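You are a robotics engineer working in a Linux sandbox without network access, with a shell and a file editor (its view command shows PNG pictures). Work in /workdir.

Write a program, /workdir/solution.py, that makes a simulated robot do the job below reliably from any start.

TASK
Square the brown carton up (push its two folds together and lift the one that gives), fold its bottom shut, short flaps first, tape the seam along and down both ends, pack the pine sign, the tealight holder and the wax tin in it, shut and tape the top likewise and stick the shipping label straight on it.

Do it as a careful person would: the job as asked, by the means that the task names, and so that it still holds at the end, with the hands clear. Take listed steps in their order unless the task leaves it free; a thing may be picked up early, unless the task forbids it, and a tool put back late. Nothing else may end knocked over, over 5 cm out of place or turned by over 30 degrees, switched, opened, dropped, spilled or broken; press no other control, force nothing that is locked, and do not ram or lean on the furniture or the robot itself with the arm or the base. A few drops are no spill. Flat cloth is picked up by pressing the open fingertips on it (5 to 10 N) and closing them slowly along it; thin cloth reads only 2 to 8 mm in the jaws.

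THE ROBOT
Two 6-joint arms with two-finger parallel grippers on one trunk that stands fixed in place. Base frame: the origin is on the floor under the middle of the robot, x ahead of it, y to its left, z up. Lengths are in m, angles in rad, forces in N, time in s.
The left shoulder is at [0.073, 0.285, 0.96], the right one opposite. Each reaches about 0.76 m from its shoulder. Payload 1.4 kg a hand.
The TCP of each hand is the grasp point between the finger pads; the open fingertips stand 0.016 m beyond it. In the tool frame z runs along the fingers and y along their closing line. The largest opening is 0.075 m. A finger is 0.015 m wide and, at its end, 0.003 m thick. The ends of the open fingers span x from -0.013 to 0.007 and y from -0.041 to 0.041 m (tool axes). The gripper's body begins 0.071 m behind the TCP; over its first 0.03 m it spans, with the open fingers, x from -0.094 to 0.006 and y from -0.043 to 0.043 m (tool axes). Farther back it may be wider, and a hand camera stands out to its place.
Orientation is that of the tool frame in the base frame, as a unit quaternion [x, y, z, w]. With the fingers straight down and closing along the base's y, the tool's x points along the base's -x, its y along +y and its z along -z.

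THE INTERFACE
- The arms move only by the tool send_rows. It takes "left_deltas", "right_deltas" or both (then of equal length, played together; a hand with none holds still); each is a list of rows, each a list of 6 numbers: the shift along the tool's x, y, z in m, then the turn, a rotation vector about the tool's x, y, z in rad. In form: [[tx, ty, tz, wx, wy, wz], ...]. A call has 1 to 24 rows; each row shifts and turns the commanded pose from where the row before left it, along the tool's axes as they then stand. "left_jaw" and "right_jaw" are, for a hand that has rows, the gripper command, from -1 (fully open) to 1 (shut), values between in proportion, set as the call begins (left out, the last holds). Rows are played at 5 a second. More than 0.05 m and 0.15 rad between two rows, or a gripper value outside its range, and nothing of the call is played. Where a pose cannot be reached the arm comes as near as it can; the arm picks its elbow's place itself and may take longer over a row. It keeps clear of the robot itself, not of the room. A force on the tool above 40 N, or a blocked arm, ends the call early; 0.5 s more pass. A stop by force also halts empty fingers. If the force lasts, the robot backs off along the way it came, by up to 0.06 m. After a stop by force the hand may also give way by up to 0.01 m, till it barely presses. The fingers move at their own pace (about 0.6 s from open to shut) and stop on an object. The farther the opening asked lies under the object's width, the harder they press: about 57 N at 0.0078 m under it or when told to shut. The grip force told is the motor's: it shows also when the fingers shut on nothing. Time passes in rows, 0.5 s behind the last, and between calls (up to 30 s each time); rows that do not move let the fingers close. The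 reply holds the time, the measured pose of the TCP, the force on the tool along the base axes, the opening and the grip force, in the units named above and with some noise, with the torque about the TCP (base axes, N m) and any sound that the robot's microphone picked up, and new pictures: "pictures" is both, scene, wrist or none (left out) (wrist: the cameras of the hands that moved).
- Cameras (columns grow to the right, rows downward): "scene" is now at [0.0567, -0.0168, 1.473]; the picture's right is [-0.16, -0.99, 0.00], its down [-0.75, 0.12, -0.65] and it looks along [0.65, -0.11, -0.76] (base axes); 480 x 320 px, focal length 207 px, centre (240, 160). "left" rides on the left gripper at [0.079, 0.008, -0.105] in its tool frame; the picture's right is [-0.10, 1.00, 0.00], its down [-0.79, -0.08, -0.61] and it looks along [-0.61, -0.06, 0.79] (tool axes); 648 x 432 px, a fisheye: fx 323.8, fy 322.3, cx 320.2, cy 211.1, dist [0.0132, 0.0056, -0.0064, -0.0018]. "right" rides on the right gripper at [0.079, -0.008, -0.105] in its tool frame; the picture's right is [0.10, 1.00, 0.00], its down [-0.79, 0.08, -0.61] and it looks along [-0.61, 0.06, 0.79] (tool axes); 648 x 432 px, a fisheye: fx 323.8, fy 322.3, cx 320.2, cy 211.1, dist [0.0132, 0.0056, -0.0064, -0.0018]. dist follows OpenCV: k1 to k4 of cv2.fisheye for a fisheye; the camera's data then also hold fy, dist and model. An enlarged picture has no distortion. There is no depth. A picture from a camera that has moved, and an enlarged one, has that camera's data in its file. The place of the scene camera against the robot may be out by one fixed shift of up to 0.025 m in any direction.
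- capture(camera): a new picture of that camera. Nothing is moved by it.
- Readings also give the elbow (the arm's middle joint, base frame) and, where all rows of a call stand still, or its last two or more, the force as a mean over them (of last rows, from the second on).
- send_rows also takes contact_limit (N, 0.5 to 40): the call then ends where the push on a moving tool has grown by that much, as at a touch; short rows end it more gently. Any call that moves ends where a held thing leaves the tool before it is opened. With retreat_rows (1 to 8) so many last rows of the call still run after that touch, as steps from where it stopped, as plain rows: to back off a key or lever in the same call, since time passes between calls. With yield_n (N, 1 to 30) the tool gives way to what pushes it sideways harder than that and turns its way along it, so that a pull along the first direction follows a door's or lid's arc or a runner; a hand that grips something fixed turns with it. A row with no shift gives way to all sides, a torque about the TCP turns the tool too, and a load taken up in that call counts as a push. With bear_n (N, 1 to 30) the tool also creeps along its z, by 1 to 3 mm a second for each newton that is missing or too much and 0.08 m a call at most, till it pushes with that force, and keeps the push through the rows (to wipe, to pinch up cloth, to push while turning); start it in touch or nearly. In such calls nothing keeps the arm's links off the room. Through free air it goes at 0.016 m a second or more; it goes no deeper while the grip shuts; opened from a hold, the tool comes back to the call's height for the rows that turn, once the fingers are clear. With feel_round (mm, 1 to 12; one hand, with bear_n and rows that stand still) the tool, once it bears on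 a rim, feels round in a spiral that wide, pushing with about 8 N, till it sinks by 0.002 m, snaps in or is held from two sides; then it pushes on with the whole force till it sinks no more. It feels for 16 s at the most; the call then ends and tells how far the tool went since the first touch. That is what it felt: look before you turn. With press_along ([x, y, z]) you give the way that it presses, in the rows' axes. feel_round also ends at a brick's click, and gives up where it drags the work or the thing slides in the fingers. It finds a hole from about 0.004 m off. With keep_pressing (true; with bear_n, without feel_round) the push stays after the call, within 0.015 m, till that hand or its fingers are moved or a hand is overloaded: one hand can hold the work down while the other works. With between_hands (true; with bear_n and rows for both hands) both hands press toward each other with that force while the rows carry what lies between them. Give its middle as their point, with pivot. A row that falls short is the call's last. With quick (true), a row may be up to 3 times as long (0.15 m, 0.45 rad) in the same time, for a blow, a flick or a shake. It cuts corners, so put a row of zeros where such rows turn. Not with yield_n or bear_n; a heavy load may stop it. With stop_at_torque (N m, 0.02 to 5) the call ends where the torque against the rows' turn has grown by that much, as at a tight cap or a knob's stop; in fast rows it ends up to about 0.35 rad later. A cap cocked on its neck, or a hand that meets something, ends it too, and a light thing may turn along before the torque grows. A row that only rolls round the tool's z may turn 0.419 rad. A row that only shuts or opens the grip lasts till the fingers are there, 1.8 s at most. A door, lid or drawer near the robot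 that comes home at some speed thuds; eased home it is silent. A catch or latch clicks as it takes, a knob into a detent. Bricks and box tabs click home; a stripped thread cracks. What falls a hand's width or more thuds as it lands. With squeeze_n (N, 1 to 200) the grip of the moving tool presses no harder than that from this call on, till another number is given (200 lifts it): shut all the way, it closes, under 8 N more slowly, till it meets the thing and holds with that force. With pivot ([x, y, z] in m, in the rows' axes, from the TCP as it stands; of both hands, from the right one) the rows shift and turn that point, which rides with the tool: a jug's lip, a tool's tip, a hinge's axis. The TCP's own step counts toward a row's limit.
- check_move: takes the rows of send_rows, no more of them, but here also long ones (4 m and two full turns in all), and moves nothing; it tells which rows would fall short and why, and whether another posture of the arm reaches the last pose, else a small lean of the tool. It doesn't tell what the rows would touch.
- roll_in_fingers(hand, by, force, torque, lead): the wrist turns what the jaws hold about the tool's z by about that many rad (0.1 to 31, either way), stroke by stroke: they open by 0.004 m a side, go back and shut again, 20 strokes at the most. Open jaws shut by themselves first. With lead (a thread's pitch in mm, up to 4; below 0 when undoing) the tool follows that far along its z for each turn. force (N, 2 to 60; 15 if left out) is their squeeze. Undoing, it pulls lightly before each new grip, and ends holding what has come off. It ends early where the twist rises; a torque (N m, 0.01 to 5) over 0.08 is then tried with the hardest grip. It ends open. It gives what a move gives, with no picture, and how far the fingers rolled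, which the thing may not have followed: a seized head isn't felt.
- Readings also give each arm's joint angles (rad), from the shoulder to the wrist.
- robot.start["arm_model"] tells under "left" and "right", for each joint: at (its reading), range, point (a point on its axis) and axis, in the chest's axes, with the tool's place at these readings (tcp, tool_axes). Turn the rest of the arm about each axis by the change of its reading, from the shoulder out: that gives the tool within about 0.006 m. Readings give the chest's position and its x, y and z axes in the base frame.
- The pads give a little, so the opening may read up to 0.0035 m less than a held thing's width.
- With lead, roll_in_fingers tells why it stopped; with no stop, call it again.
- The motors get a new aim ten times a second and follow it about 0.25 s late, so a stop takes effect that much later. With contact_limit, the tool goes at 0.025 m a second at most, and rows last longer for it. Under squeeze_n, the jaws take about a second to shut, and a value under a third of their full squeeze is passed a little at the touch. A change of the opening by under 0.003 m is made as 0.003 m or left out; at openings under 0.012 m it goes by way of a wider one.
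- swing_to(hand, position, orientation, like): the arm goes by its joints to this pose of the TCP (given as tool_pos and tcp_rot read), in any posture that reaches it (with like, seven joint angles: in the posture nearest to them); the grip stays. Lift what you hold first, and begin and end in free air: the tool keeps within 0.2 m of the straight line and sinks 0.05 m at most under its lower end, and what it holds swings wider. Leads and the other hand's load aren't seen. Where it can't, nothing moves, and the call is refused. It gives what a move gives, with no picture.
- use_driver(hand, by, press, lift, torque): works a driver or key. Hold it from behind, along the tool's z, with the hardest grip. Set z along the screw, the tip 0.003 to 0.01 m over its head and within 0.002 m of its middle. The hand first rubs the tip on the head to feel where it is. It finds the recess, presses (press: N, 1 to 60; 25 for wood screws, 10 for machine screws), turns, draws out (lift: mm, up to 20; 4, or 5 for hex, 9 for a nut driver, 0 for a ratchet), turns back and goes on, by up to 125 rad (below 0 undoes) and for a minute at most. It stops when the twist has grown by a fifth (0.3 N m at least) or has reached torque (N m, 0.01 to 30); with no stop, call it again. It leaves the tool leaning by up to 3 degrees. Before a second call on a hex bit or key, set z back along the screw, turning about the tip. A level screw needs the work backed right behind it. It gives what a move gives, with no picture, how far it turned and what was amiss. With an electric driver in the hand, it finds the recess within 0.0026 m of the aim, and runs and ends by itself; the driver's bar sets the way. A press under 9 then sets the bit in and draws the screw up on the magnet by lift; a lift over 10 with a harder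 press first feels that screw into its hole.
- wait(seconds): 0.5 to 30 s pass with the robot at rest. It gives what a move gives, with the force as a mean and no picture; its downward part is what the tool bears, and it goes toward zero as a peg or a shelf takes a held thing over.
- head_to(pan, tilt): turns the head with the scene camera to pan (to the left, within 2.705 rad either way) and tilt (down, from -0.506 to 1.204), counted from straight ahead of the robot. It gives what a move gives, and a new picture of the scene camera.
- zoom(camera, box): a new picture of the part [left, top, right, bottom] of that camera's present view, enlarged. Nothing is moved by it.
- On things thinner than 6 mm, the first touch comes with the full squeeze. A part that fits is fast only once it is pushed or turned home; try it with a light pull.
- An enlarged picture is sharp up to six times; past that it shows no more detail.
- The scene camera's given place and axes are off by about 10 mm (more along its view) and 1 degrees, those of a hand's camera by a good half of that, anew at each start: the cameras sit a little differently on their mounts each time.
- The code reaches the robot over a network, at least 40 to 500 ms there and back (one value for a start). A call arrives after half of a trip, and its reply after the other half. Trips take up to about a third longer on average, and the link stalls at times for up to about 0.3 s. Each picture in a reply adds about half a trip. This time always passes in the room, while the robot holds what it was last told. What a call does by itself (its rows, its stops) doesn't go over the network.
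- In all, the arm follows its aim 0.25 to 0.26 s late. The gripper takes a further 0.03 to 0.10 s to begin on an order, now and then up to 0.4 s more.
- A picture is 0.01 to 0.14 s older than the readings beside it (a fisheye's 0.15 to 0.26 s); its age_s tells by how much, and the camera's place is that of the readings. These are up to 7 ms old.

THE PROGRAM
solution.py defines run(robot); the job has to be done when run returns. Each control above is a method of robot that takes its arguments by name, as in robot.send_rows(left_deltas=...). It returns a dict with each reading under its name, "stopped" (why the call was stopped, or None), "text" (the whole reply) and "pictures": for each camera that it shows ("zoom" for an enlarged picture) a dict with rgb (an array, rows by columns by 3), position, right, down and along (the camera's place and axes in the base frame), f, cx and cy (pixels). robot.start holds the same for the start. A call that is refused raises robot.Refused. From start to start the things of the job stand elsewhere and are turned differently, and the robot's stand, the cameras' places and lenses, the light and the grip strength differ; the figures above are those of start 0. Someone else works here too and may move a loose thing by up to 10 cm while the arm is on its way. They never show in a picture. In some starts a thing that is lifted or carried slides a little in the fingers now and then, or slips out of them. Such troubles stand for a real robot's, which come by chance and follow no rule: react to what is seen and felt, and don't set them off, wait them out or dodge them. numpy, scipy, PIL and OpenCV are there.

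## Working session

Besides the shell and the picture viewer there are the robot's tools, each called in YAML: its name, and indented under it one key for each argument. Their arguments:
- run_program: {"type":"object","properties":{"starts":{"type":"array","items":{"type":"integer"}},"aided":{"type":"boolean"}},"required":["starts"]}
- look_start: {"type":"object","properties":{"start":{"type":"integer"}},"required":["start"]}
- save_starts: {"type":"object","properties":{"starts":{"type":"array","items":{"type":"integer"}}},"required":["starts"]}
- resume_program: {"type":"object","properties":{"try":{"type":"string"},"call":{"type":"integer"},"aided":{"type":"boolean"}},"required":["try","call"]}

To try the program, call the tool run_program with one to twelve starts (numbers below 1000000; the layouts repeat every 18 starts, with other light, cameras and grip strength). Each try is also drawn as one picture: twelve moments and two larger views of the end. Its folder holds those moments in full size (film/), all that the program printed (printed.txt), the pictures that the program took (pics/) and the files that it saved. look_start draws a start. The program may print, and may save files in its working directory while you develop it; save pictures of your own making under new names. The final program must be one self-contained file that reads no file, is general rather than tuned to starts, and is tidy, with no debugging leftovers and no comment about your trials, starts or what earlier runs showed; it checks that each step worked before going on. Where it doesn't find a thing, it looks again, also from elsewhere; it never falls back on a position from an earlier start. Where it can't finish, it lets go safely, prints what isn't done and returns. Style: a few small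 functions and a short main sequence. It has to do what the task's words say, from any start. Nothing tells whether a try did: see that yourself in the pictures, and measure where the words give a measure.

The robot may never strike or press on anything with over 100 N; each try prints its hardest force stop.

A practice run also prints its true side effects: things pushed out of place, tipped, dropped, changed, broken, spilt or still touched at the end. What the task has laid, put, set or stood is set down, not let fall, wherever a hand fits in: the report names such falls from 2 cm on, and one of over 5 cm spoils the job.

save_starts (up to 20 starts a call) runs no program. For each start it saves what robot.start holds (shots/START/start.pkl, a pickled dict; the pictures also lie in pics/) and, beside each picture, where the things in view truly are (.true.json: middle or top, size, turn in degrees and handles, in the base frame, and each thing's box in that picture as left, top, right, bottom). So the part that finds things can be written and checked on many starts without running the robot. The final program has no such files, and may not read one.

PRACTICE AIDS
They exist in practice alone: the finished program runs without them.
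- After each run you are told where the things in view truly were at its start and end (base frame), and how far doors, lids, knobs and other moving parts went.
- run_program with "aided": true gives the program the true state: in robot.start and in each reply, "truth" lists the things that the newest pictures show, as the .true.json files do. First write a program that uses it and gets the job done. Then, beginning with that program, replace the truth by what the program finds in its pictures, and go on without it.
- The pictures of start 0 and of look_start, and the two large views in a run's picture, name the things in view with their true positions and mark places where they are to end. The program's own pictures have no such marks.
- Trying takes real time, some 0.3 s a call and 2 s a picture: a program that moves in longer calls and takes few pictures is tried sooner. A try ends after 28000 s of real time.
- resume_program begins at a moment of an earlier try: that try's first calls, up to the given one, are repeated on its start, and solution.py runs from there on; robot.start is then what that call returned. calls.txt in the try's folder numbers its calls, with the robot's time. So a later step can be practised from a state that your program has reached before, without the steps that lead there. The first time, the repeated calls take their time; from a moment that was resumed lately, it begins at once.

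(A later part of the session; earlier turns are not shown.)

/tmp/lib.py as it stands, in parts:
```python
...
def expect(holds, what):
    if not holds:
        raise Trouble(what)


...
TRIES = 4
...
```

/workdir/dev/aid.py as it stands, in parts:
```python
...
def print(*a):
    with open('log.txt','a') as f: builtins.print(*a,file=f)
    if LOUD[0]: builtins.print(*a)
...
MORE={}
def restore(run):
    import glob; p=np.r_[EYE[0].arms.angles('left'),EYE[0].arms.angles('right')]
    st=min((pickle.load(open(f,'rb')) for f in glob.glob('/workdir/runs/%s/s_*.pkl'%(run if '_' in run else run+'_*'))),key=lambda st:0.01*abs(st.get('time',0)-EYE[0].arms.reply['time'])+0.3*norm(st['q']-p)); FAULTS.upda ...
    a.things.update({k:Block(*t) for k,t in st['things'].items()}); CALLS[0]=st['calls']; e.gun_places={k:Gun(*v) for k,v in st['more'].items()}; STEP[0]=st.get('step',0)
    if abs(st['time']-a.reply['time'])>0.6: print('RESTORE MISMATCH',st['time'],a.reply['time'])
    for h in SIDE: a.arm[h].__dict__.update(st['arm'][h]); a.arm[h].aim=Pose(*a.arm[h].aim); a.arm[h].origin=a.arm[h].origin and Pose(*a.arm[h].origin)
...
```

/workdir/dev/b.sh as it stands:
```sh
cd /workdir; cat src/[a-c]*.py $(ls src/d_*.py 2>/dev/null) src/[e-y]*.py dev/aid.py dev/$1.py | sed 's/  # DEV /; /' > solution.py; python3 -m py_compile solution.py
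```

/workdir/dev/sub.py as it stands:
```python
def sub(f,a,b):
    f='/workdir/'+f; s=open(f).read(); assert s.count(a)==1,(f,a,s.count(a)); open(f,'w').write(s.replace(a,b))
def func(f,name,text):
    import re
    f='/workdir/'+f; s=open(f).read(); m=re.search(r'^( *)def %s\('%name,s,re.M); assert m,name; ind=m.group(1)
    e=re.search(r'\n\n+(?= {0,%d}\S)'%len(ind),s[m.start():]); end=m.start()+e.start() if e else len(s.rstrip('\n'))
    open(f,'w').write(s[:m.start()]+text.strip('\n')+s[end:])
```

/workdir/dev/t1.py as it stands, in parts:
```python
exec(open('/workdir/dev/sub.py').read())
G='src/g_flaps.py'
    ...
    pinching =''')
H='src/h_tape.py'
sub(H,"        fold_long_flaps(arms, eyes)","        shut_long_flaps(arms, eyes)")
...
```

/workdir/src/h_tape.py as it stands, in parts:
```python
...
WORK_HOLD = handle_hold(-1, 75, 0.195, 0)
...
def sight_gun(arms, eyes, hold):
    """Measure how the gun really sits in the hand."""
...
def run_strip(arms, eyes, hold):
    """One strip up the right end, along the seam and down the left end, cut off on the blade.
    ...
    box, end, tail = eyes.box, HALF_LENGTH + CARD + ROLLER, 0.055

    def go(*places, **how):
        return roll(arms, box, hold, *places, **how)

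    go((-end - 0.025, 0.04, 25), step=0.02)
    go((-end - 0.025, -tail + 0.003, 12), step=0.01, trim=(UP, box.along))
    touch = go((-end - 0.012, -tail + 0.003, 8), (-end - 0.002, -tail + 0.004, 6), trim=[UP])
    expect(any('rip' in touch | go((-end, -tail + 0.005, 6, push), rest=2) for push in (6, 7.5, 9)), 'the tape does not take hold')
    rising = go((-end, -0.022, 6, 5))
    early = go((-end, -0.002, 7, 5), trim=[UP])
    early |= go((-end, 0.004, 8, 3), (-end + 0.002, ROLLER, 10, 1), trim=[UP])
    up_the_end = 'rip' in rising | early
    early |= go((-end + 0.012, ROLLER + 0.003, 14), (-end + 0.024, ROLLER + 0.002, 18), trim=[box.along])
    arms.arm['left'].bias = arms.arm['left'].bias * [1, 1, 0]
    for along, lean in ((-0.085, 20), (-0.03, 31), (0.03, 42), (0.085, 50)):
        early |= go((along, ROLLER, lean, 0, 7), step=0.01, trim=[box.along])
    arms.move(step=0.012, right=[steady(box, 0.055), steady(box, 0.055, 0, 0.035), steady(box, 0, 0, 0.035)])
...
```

run_program:
  starts: [14]
  aided: true

```text
start 14: the program ran to its end; ended at 21 s after 19 calls; force stops 0; side effects: none; picture: runs/225_start14/film.png
truly, at the start (base frame, m): pine sign middle [0.267, -0.421, 0.764], turned 57.0 degrees; brown carton inside top [0.285, -0.005, 0.818], turned -90.0 degrees; tealight holder middle [0.394, -0.45, 0.775], turned 51.0 degrees; wax tin middle [0.337, -0.53, 0.769], turned 55.0 degrees; shipping label middle [0.405, 0.357, 0.83], turned -90.0 degrees; brown carton left bottom flap middle [0.245, 0.025, 0.748], turned to 0.0 degrees (shut 90.0, open 0.0); brown carton left wall middle [0.33, 0.025, 0.748], turned to 2.0 degrees (shut 90.0, open 0.0); brown carton front bottom flap middle [0.241, -0.005, 0.742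], turned to 0.0 degrees (shut 90.0, open 0.0); brown carton left top flap middle [0.415, 0.025, 0.748], turned to 0.0 degrees (shut 90.0, open 0.0); brown carton front top flap middle [0.419, -0.005, 0.742], turned to 0.0 degrees (shut 90.0, open 0.0); brown carton right bottom flap middle [0.245, -0.185, 0.744], turned to -0.0 degrees (shut 90.0, open 0.0); brown carton back bottom flap middle [0.241, -0.155, 0.751], turned to 0.0 degrees (shut 90.0, open 0.0); red tape gun middle [0.333, 0.217, 0.784], turned 0.0 degrees; brown carton back wall middle [0.33, -0.155, 0.751], turned to 178.0 degrees (shut 90.0, open 0.0); red work board middle [0.324, -0.462, 0.747], turned 55.0 degrees; brown carton back top flap middle [0.419, -0.155, 0.751], turned to 0.0 degrees (shut 90.0, open 0.0)
truly, at the end (base frame, m): pine sign middle [0.267, -0.421, 0.764], turned 57.0 degrees; brown carton inside top [0.285, -0.005, 0.818], turned -90.0 degrees; tealight holder middle [0.394, -0.45, 0.775], turned 51.0 degrees; wax tin middle [0.337, -0.53, 0.769], turned 55.0 degrees; shipping label middle [0.405, 0.357, 0.83], turned -90.0 degrees; red work board middle [0.324, -0.462, 0.747], turned 55.0 degrees; label feeder middle [0.431, 0.357, 0.792], turned -90.0 degrees; black work board middle [0.34, 0.285, 0.747], turned -90.0 degrees; red tape gun middle [0.333, 0.217, 0.784], turned 0.0 degrees; brown carton right bottom flap middle [0.245, -0.185, 0.744], turned to -0.0 degrees (shut 90.0, open 0.0); brown carton right wall middle [0.33, -0.185, 0.744], turned to 2.0 degrees (shut 90.0, open 0.0); brown carton back bottom flap middle [0.241, -0.155, 0.751], turned to 0.0 degrees (shut 90.0, open 0.0); brown carton back wall middle [0.33, -0.155, 0.751], turned to 178.0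 degrees (shut 90.0, open 0.0); scrap tray middle [0.358, 0.81, 0.752], turned -90.0 degrees; brown carton right top flap middle [0.415, -0.185, 0.744], turned to -0.0 degrees (shut 90.0, open 0.0)
truly, parts that move: brown carton left bottom flap turns from 90 (shut) to 0 (open) degrees: 0 at the start, 0 to 0 on the way, 0 at the end; brown carton left wall turns from 90 (shut) to 0 (open) degrees: 2 at the start, 2 to 2 on the way, 2 at the end; brown carton front bottom flap turns from 90 (shut) to 0 (open) degrees: 0 at the start, 0 to 0 on the way, 0 at the end; brown carton left top flap turns from 90 (shut) to 0 (open) degrees: 0 at the start, 0 to 0 on the way, 0 at the end; brown carton front top flap turns from 90 (shut) to 0 (open) degrees: 0 at the start, 0 to 0 on the way, 0 at the end; brown carton right bottom flap turns from 90 (shut) to 0 (open) degrees: -0 at the start, -0 to -0 on the way, -0 at the end; brown carton back bottom flap turns from 90 (shut) to 0 (open) degrees: 0 at the start, 0 to 0 on the way, 0 at the end; brown carton back wall turns from 90 (shut) to 0 (open) degrees: 178 at the start, 178 to 178 on the way, 178 at the end
   6 #8 BOX 0 (0.328 -0.002) y0 a1 ?
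```

View /workdir/runs/225_start14/leaf.png

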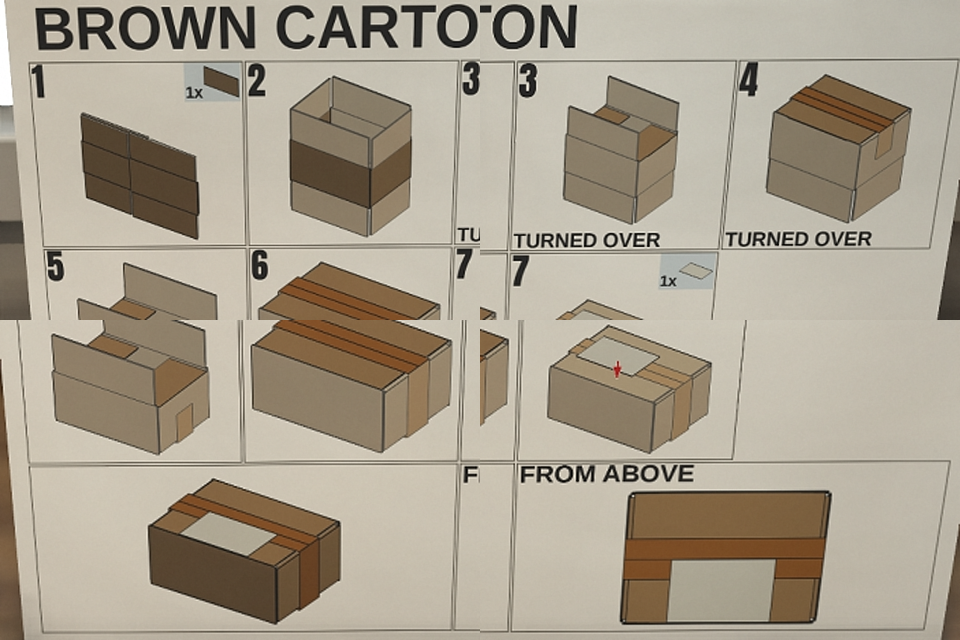

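```bash
cd /workdir; python3 - <<'E'
exec(open('/workdir/dev/sub.py').read())
sub('src/h_tape.py','''    expect(any('rip' in touch | go((-end, -tail + 0.005, 6, push), rest=2) for push in (6, 7.5, 9)), 'the tape does not take hold')
''','''    presses = ((-end, -tail + up, 6, push) for up, push in ((0.006, 6), (0.013, 7.5), (0.019, 9)))
    expect(any('rip' in touch | go(press, rest=2) for press in presses), 'the tape does not take hold')
''')
E
cat > dev/m3.py <<'E'
LOUD=[1]; TRACE={'roll'}; SHOW='zoom'; TRIES=1
def main(arms,eyes):
    restore('217_start320')
    hold=sight_gun(arms,eyes,WORK_HOLD); MORE['hold']=hold
    print(run_strip(arms,eyes,hold))
E
sh dev/b.sh m3
```

```text
(no output)
```

resume_program:
  try: "217_start320"
  call: 270
  aided: true

```text
start 320: the program ran to its end; ended at 568 s after 44 calls; force stops 0; side effects: tape gun is still touched; order carton front bottom is still touched; picture: runs/226_start320/film.png
truly, at the start (base frame, m): brown carton middle [0.33, -0.005, 0.742], turned -90.0 degrees; pine sign middle [0.267, -0.421, 0.764], turned 57.0 degrees; brown carton inside top [0.285, -0.005, 0.818], turned -90.0 degrees; tealight holder middle [0.394, -0.45, 0.775], turned 51.0 degrees; wax tin middle [0.337, -0.53, 0.769], turned 55.0 degrees; shipping label middle [0.405, 0.357, 0.83], turned -90.0 degrees; label feeder middle [0.431, 0.357, 0.792], turned -90.0 degrees; brown carton back wall middle [0.33, -0.155, 0.751], turned to 178.0 degrees (shut 90.0, open 0.0); black work board middle [0.34, 0.285, 0.747], turned -90.0 degrees; red tape gun middle [0.333, 0.217, 0.784], turned 0.0 degrees; brown carton back bottom flap middle [0.241, -0.155, 0.751], turned to 0.0 degrees (shut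 90.0, open 0.0); brown carton back top flap middle [0.419, -0.155, 0.751], turned to 0.0 degrees (shut 90.0, open 0.0); red work board middle [0.324, -0.462, 0.747], turned 55.0 degrees; brown carton front bottom flap middle [0.241, -0.005, 0.742], turned to 0.0 degrees (shut 90.0, open 0.0); brown carton front top flap middle [0.419, -0.005, 0.742], turned to 0.0 degrees (shut 90.0, open 0.0); brown carton left wall middle [0.33, 0.025, 0.748], turned to 2.0 degrees (shut 90.0, open 0.0)
truly, at the end (base frame, m): brown carton middle [0.294, 0.03, 0.866], turned -125.0 degrees; pine sign middle [0.267, -0.421, 0.764], turned 57.0 degrees; brown carton inside top [0.357, -0.014, 0.911], turned -125.0 degrees; wax tin middle [0.337, -0.53, 0.769], turned 55.0 degrees; shipping label middle [0.405, 0.357, 0.83], turned -90.0 degrees; brown carton right bottom flap middle [0.317, -0.067, 0.908], turned to 97.6 degrees (shut 90.0, open 0.0); brown carton front bottom flap middle [0.325, 0.008, 0.917], turned to 90.5 degrees (shut 90.0, open 0.0); brown carton back bottom flap middle [0.392, -0.032, 0.917], turned to 90.0 degrees (shut 90.0, open 0.0); red tape gun middle [0.459, 0.135, 1.114], turned -123.0 degrees; brown carton right wall middle [0.297, -0.099, 0.866], turned to 92.3 degrees (shut 90.0, open 0.0); brown carton back wall middle [0.423, -0.054, 0.866], turned to 87.7 degrees (shut 90.0, open 0.0); brown carton left bottom flap middle [0.4, 0.043, 0.912], turned to 91.9 degrees (shut 90.0, open 0.0); brown carton left wall middle [0.42, 0.075, 0.866], turned to 92.3 degrees (shut 90.0, open 0.0); carton leaflet middle [0.601, -0.08, 0.873], turned -90.0 degrees; black work board middle [0.34, 0.285, 0.747], turned -90.0 degrees; label feeder middle [0.431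, 0.357, 0.792], turned -90.0 degrees
truly, parts that move: brown carton back wall turns from 90 (shut) to 0 (open) degrees: 178 at the start, 87.6 to 178 on the way, 87.7 at the end; brown carton back bottom flap turns from 90 (shut) to 0 (open) degrees: 0 at the start, 0 to 90.2 on the way, 90 at the end; brown carton back top flap turns from 90 (shut) to 0 (open) degrees: 0 at the start, 0 to 0 on the way, 0 at the end; brown carton front bottom flap turns from 90 (shut) to 0 (open) degrees: 0 at the start, 0 to 90.5 on the way, 90.5 at the end; brown carton front top flap turns from 90 (shut) to 0 (open) degrees: 0 at the start, 0 to 0.7 on the way, 0.7 at the end; brown carton left wall turns from 90 (shut) to 0 (open) degrees: 2 at the start, 2 to 92.4 on the way, 92.3 at the end; brown carton right bottom flap turns from 90 (shut) to 0 (open) degrees: 97.6 at the start, 97.6 to 97.6 on the way, 97.6 at the end; brown carton right wall turns from 90 (shut) to 0 (open) degrees: 92.4 at the start, 92.3 to 92.4 on the way, 92.3 at the end
 514 #271 held gun off [-4.  2. -1.] [-0. -1.  0.] true [-5.  0. -3.]
 514 #271 > run_strip
 516 #273  .roll L(-3 -12 -1) T 1 (0.350 -0.014) y-31 a93[90 90 91 98] G(-1 -134 39) rot(0 -1 0) apart 42
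 519 #275  .roll L(-4 -10 -2) T 1 (0.350 -0.014) y-31 a93[90 90 91 98] G(0 -135 -52) rot(0 0 2) apart 38
 522 #277  .roll L(-2 -2 1) T 1 (0.350 -0.014) y-31 a93[90 90 91 98] G(4 -121 -54) rot(-1 -1 0) apart 35
 524 #279  .roll L(-4 -12 3) T 1 (0.355 -0.013) y-33 a92[90 90 91 98] G(3 -117 -54) rot(-1 -1 -2) apart 34
     #280 heard: rip
 525 #281  .roll L(-5 -17 6) T 1 (0.358 -0.012) y-35 a92[90 90 91 98] G(0 -114 -50) rot(-2 -1 -1) apart 35
     #282 heard: rip
 527 #283  .roll L(-7 -15 10) T 1 (0.359 -0.012) y-35 a92[90 90 91 98] G(0 -112 -34) rot(-1 -1 1) apart 33
 529 #285  .roll L(-8 -14 14) T 1 (0.359 -0.012) y-35 a92[90 90 91 98] G(2 -112 -18) rot(-1 -1 -1) apart 34
     #286 heard: rip
 531 #287  .roll L(-13 -10 1) T 1 (0.359 -0.012) y-35 a92[90 90 91 98] G(8 -106 7) rot(0 -1 -1) apart 28
 533 #289  .roll L(-1 2 -7) T 1 (0.359 -0.012) y-35 a92[90 90 91 98] G(3 -101 18) rot(-1 0 1) apart 33
     #290 heard: rip
 535 #291  .roll L(9 7 2) T 1 (0.359 -0.012) y-35 a92[90 90 91 98] G(2 -99 11) rot(-1 -1 -1) apart 37
     #292 heard: rip
 537 #293  .roll L(-5 -4 2) T 1 (0.359 -0.012) y-35 a92[90 90 91 98] G(7 -24 11) rot(0 -1 0) apart 24
     #294 heard: rip
 540 #295  .roll L(-1 -3 3) T 1 (0.359 -0.012) y-35 a92[90 90 91 98] G(5 34 11) rot(0 -1 0) apart 61
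     #296 heard: rip
 542 #297  .roll L(2 1 3) T 1 (0.359 -0.012) y-35 a92[90 90 91 98] G(4 82 11) rot(-1 -1 0) apart 108
 546 #299 BOX 1 (0.358 -0.013) y-35 a90[90 90 90 90] TRUE 1 (0.359 -0.012) y-35 a92[90 90 91 98]
     #302 heard: rip
 552 #303  .roll L(-2 -3 2) T 1 (0.358 -0.012) y-35 a92[90 90 91 98] G(3 112 13) rot(-1 -1 0) apart 152
 554 #305  .roll L(-1 1 -1) T 1 (0.358 -0.012) y-35 a92[90 90 92 98] G(7 123 -20) rot(0 -1 1) apart 159
     #306 heard: rip
 557 #307  .roll L(4 4 -6) T 1 (0.358 -0.012) y-35 a92[90 90 92 98] G(4 123 -33) rot(0 -1 1) apart 155
     #308 heard: rip
 558 #309  .roll L(6 4 -2) T 1 (0.358 -0.012) y-35 a92[90 90 92 98] G(4 122 -54) rot(0 -2 1) apart 158
     #310 heard: snap
 561 #311  .roll L(-10 6 -3) T 1 (0.359 -0.012) y-35 a92[90 90 92 98] G(17 128 -52) rot(0 -1 1) apart 128
 565 #313  .roll L(0 -5 13) T 1 (0.358 -0.012) y-35 a92[90 90 92 98] G(1 176 46) rot(0 -1 0) apart 150
True
```

```bash
cd /workdir; sh dev/b.sh m1
```

```text
(no output)
```

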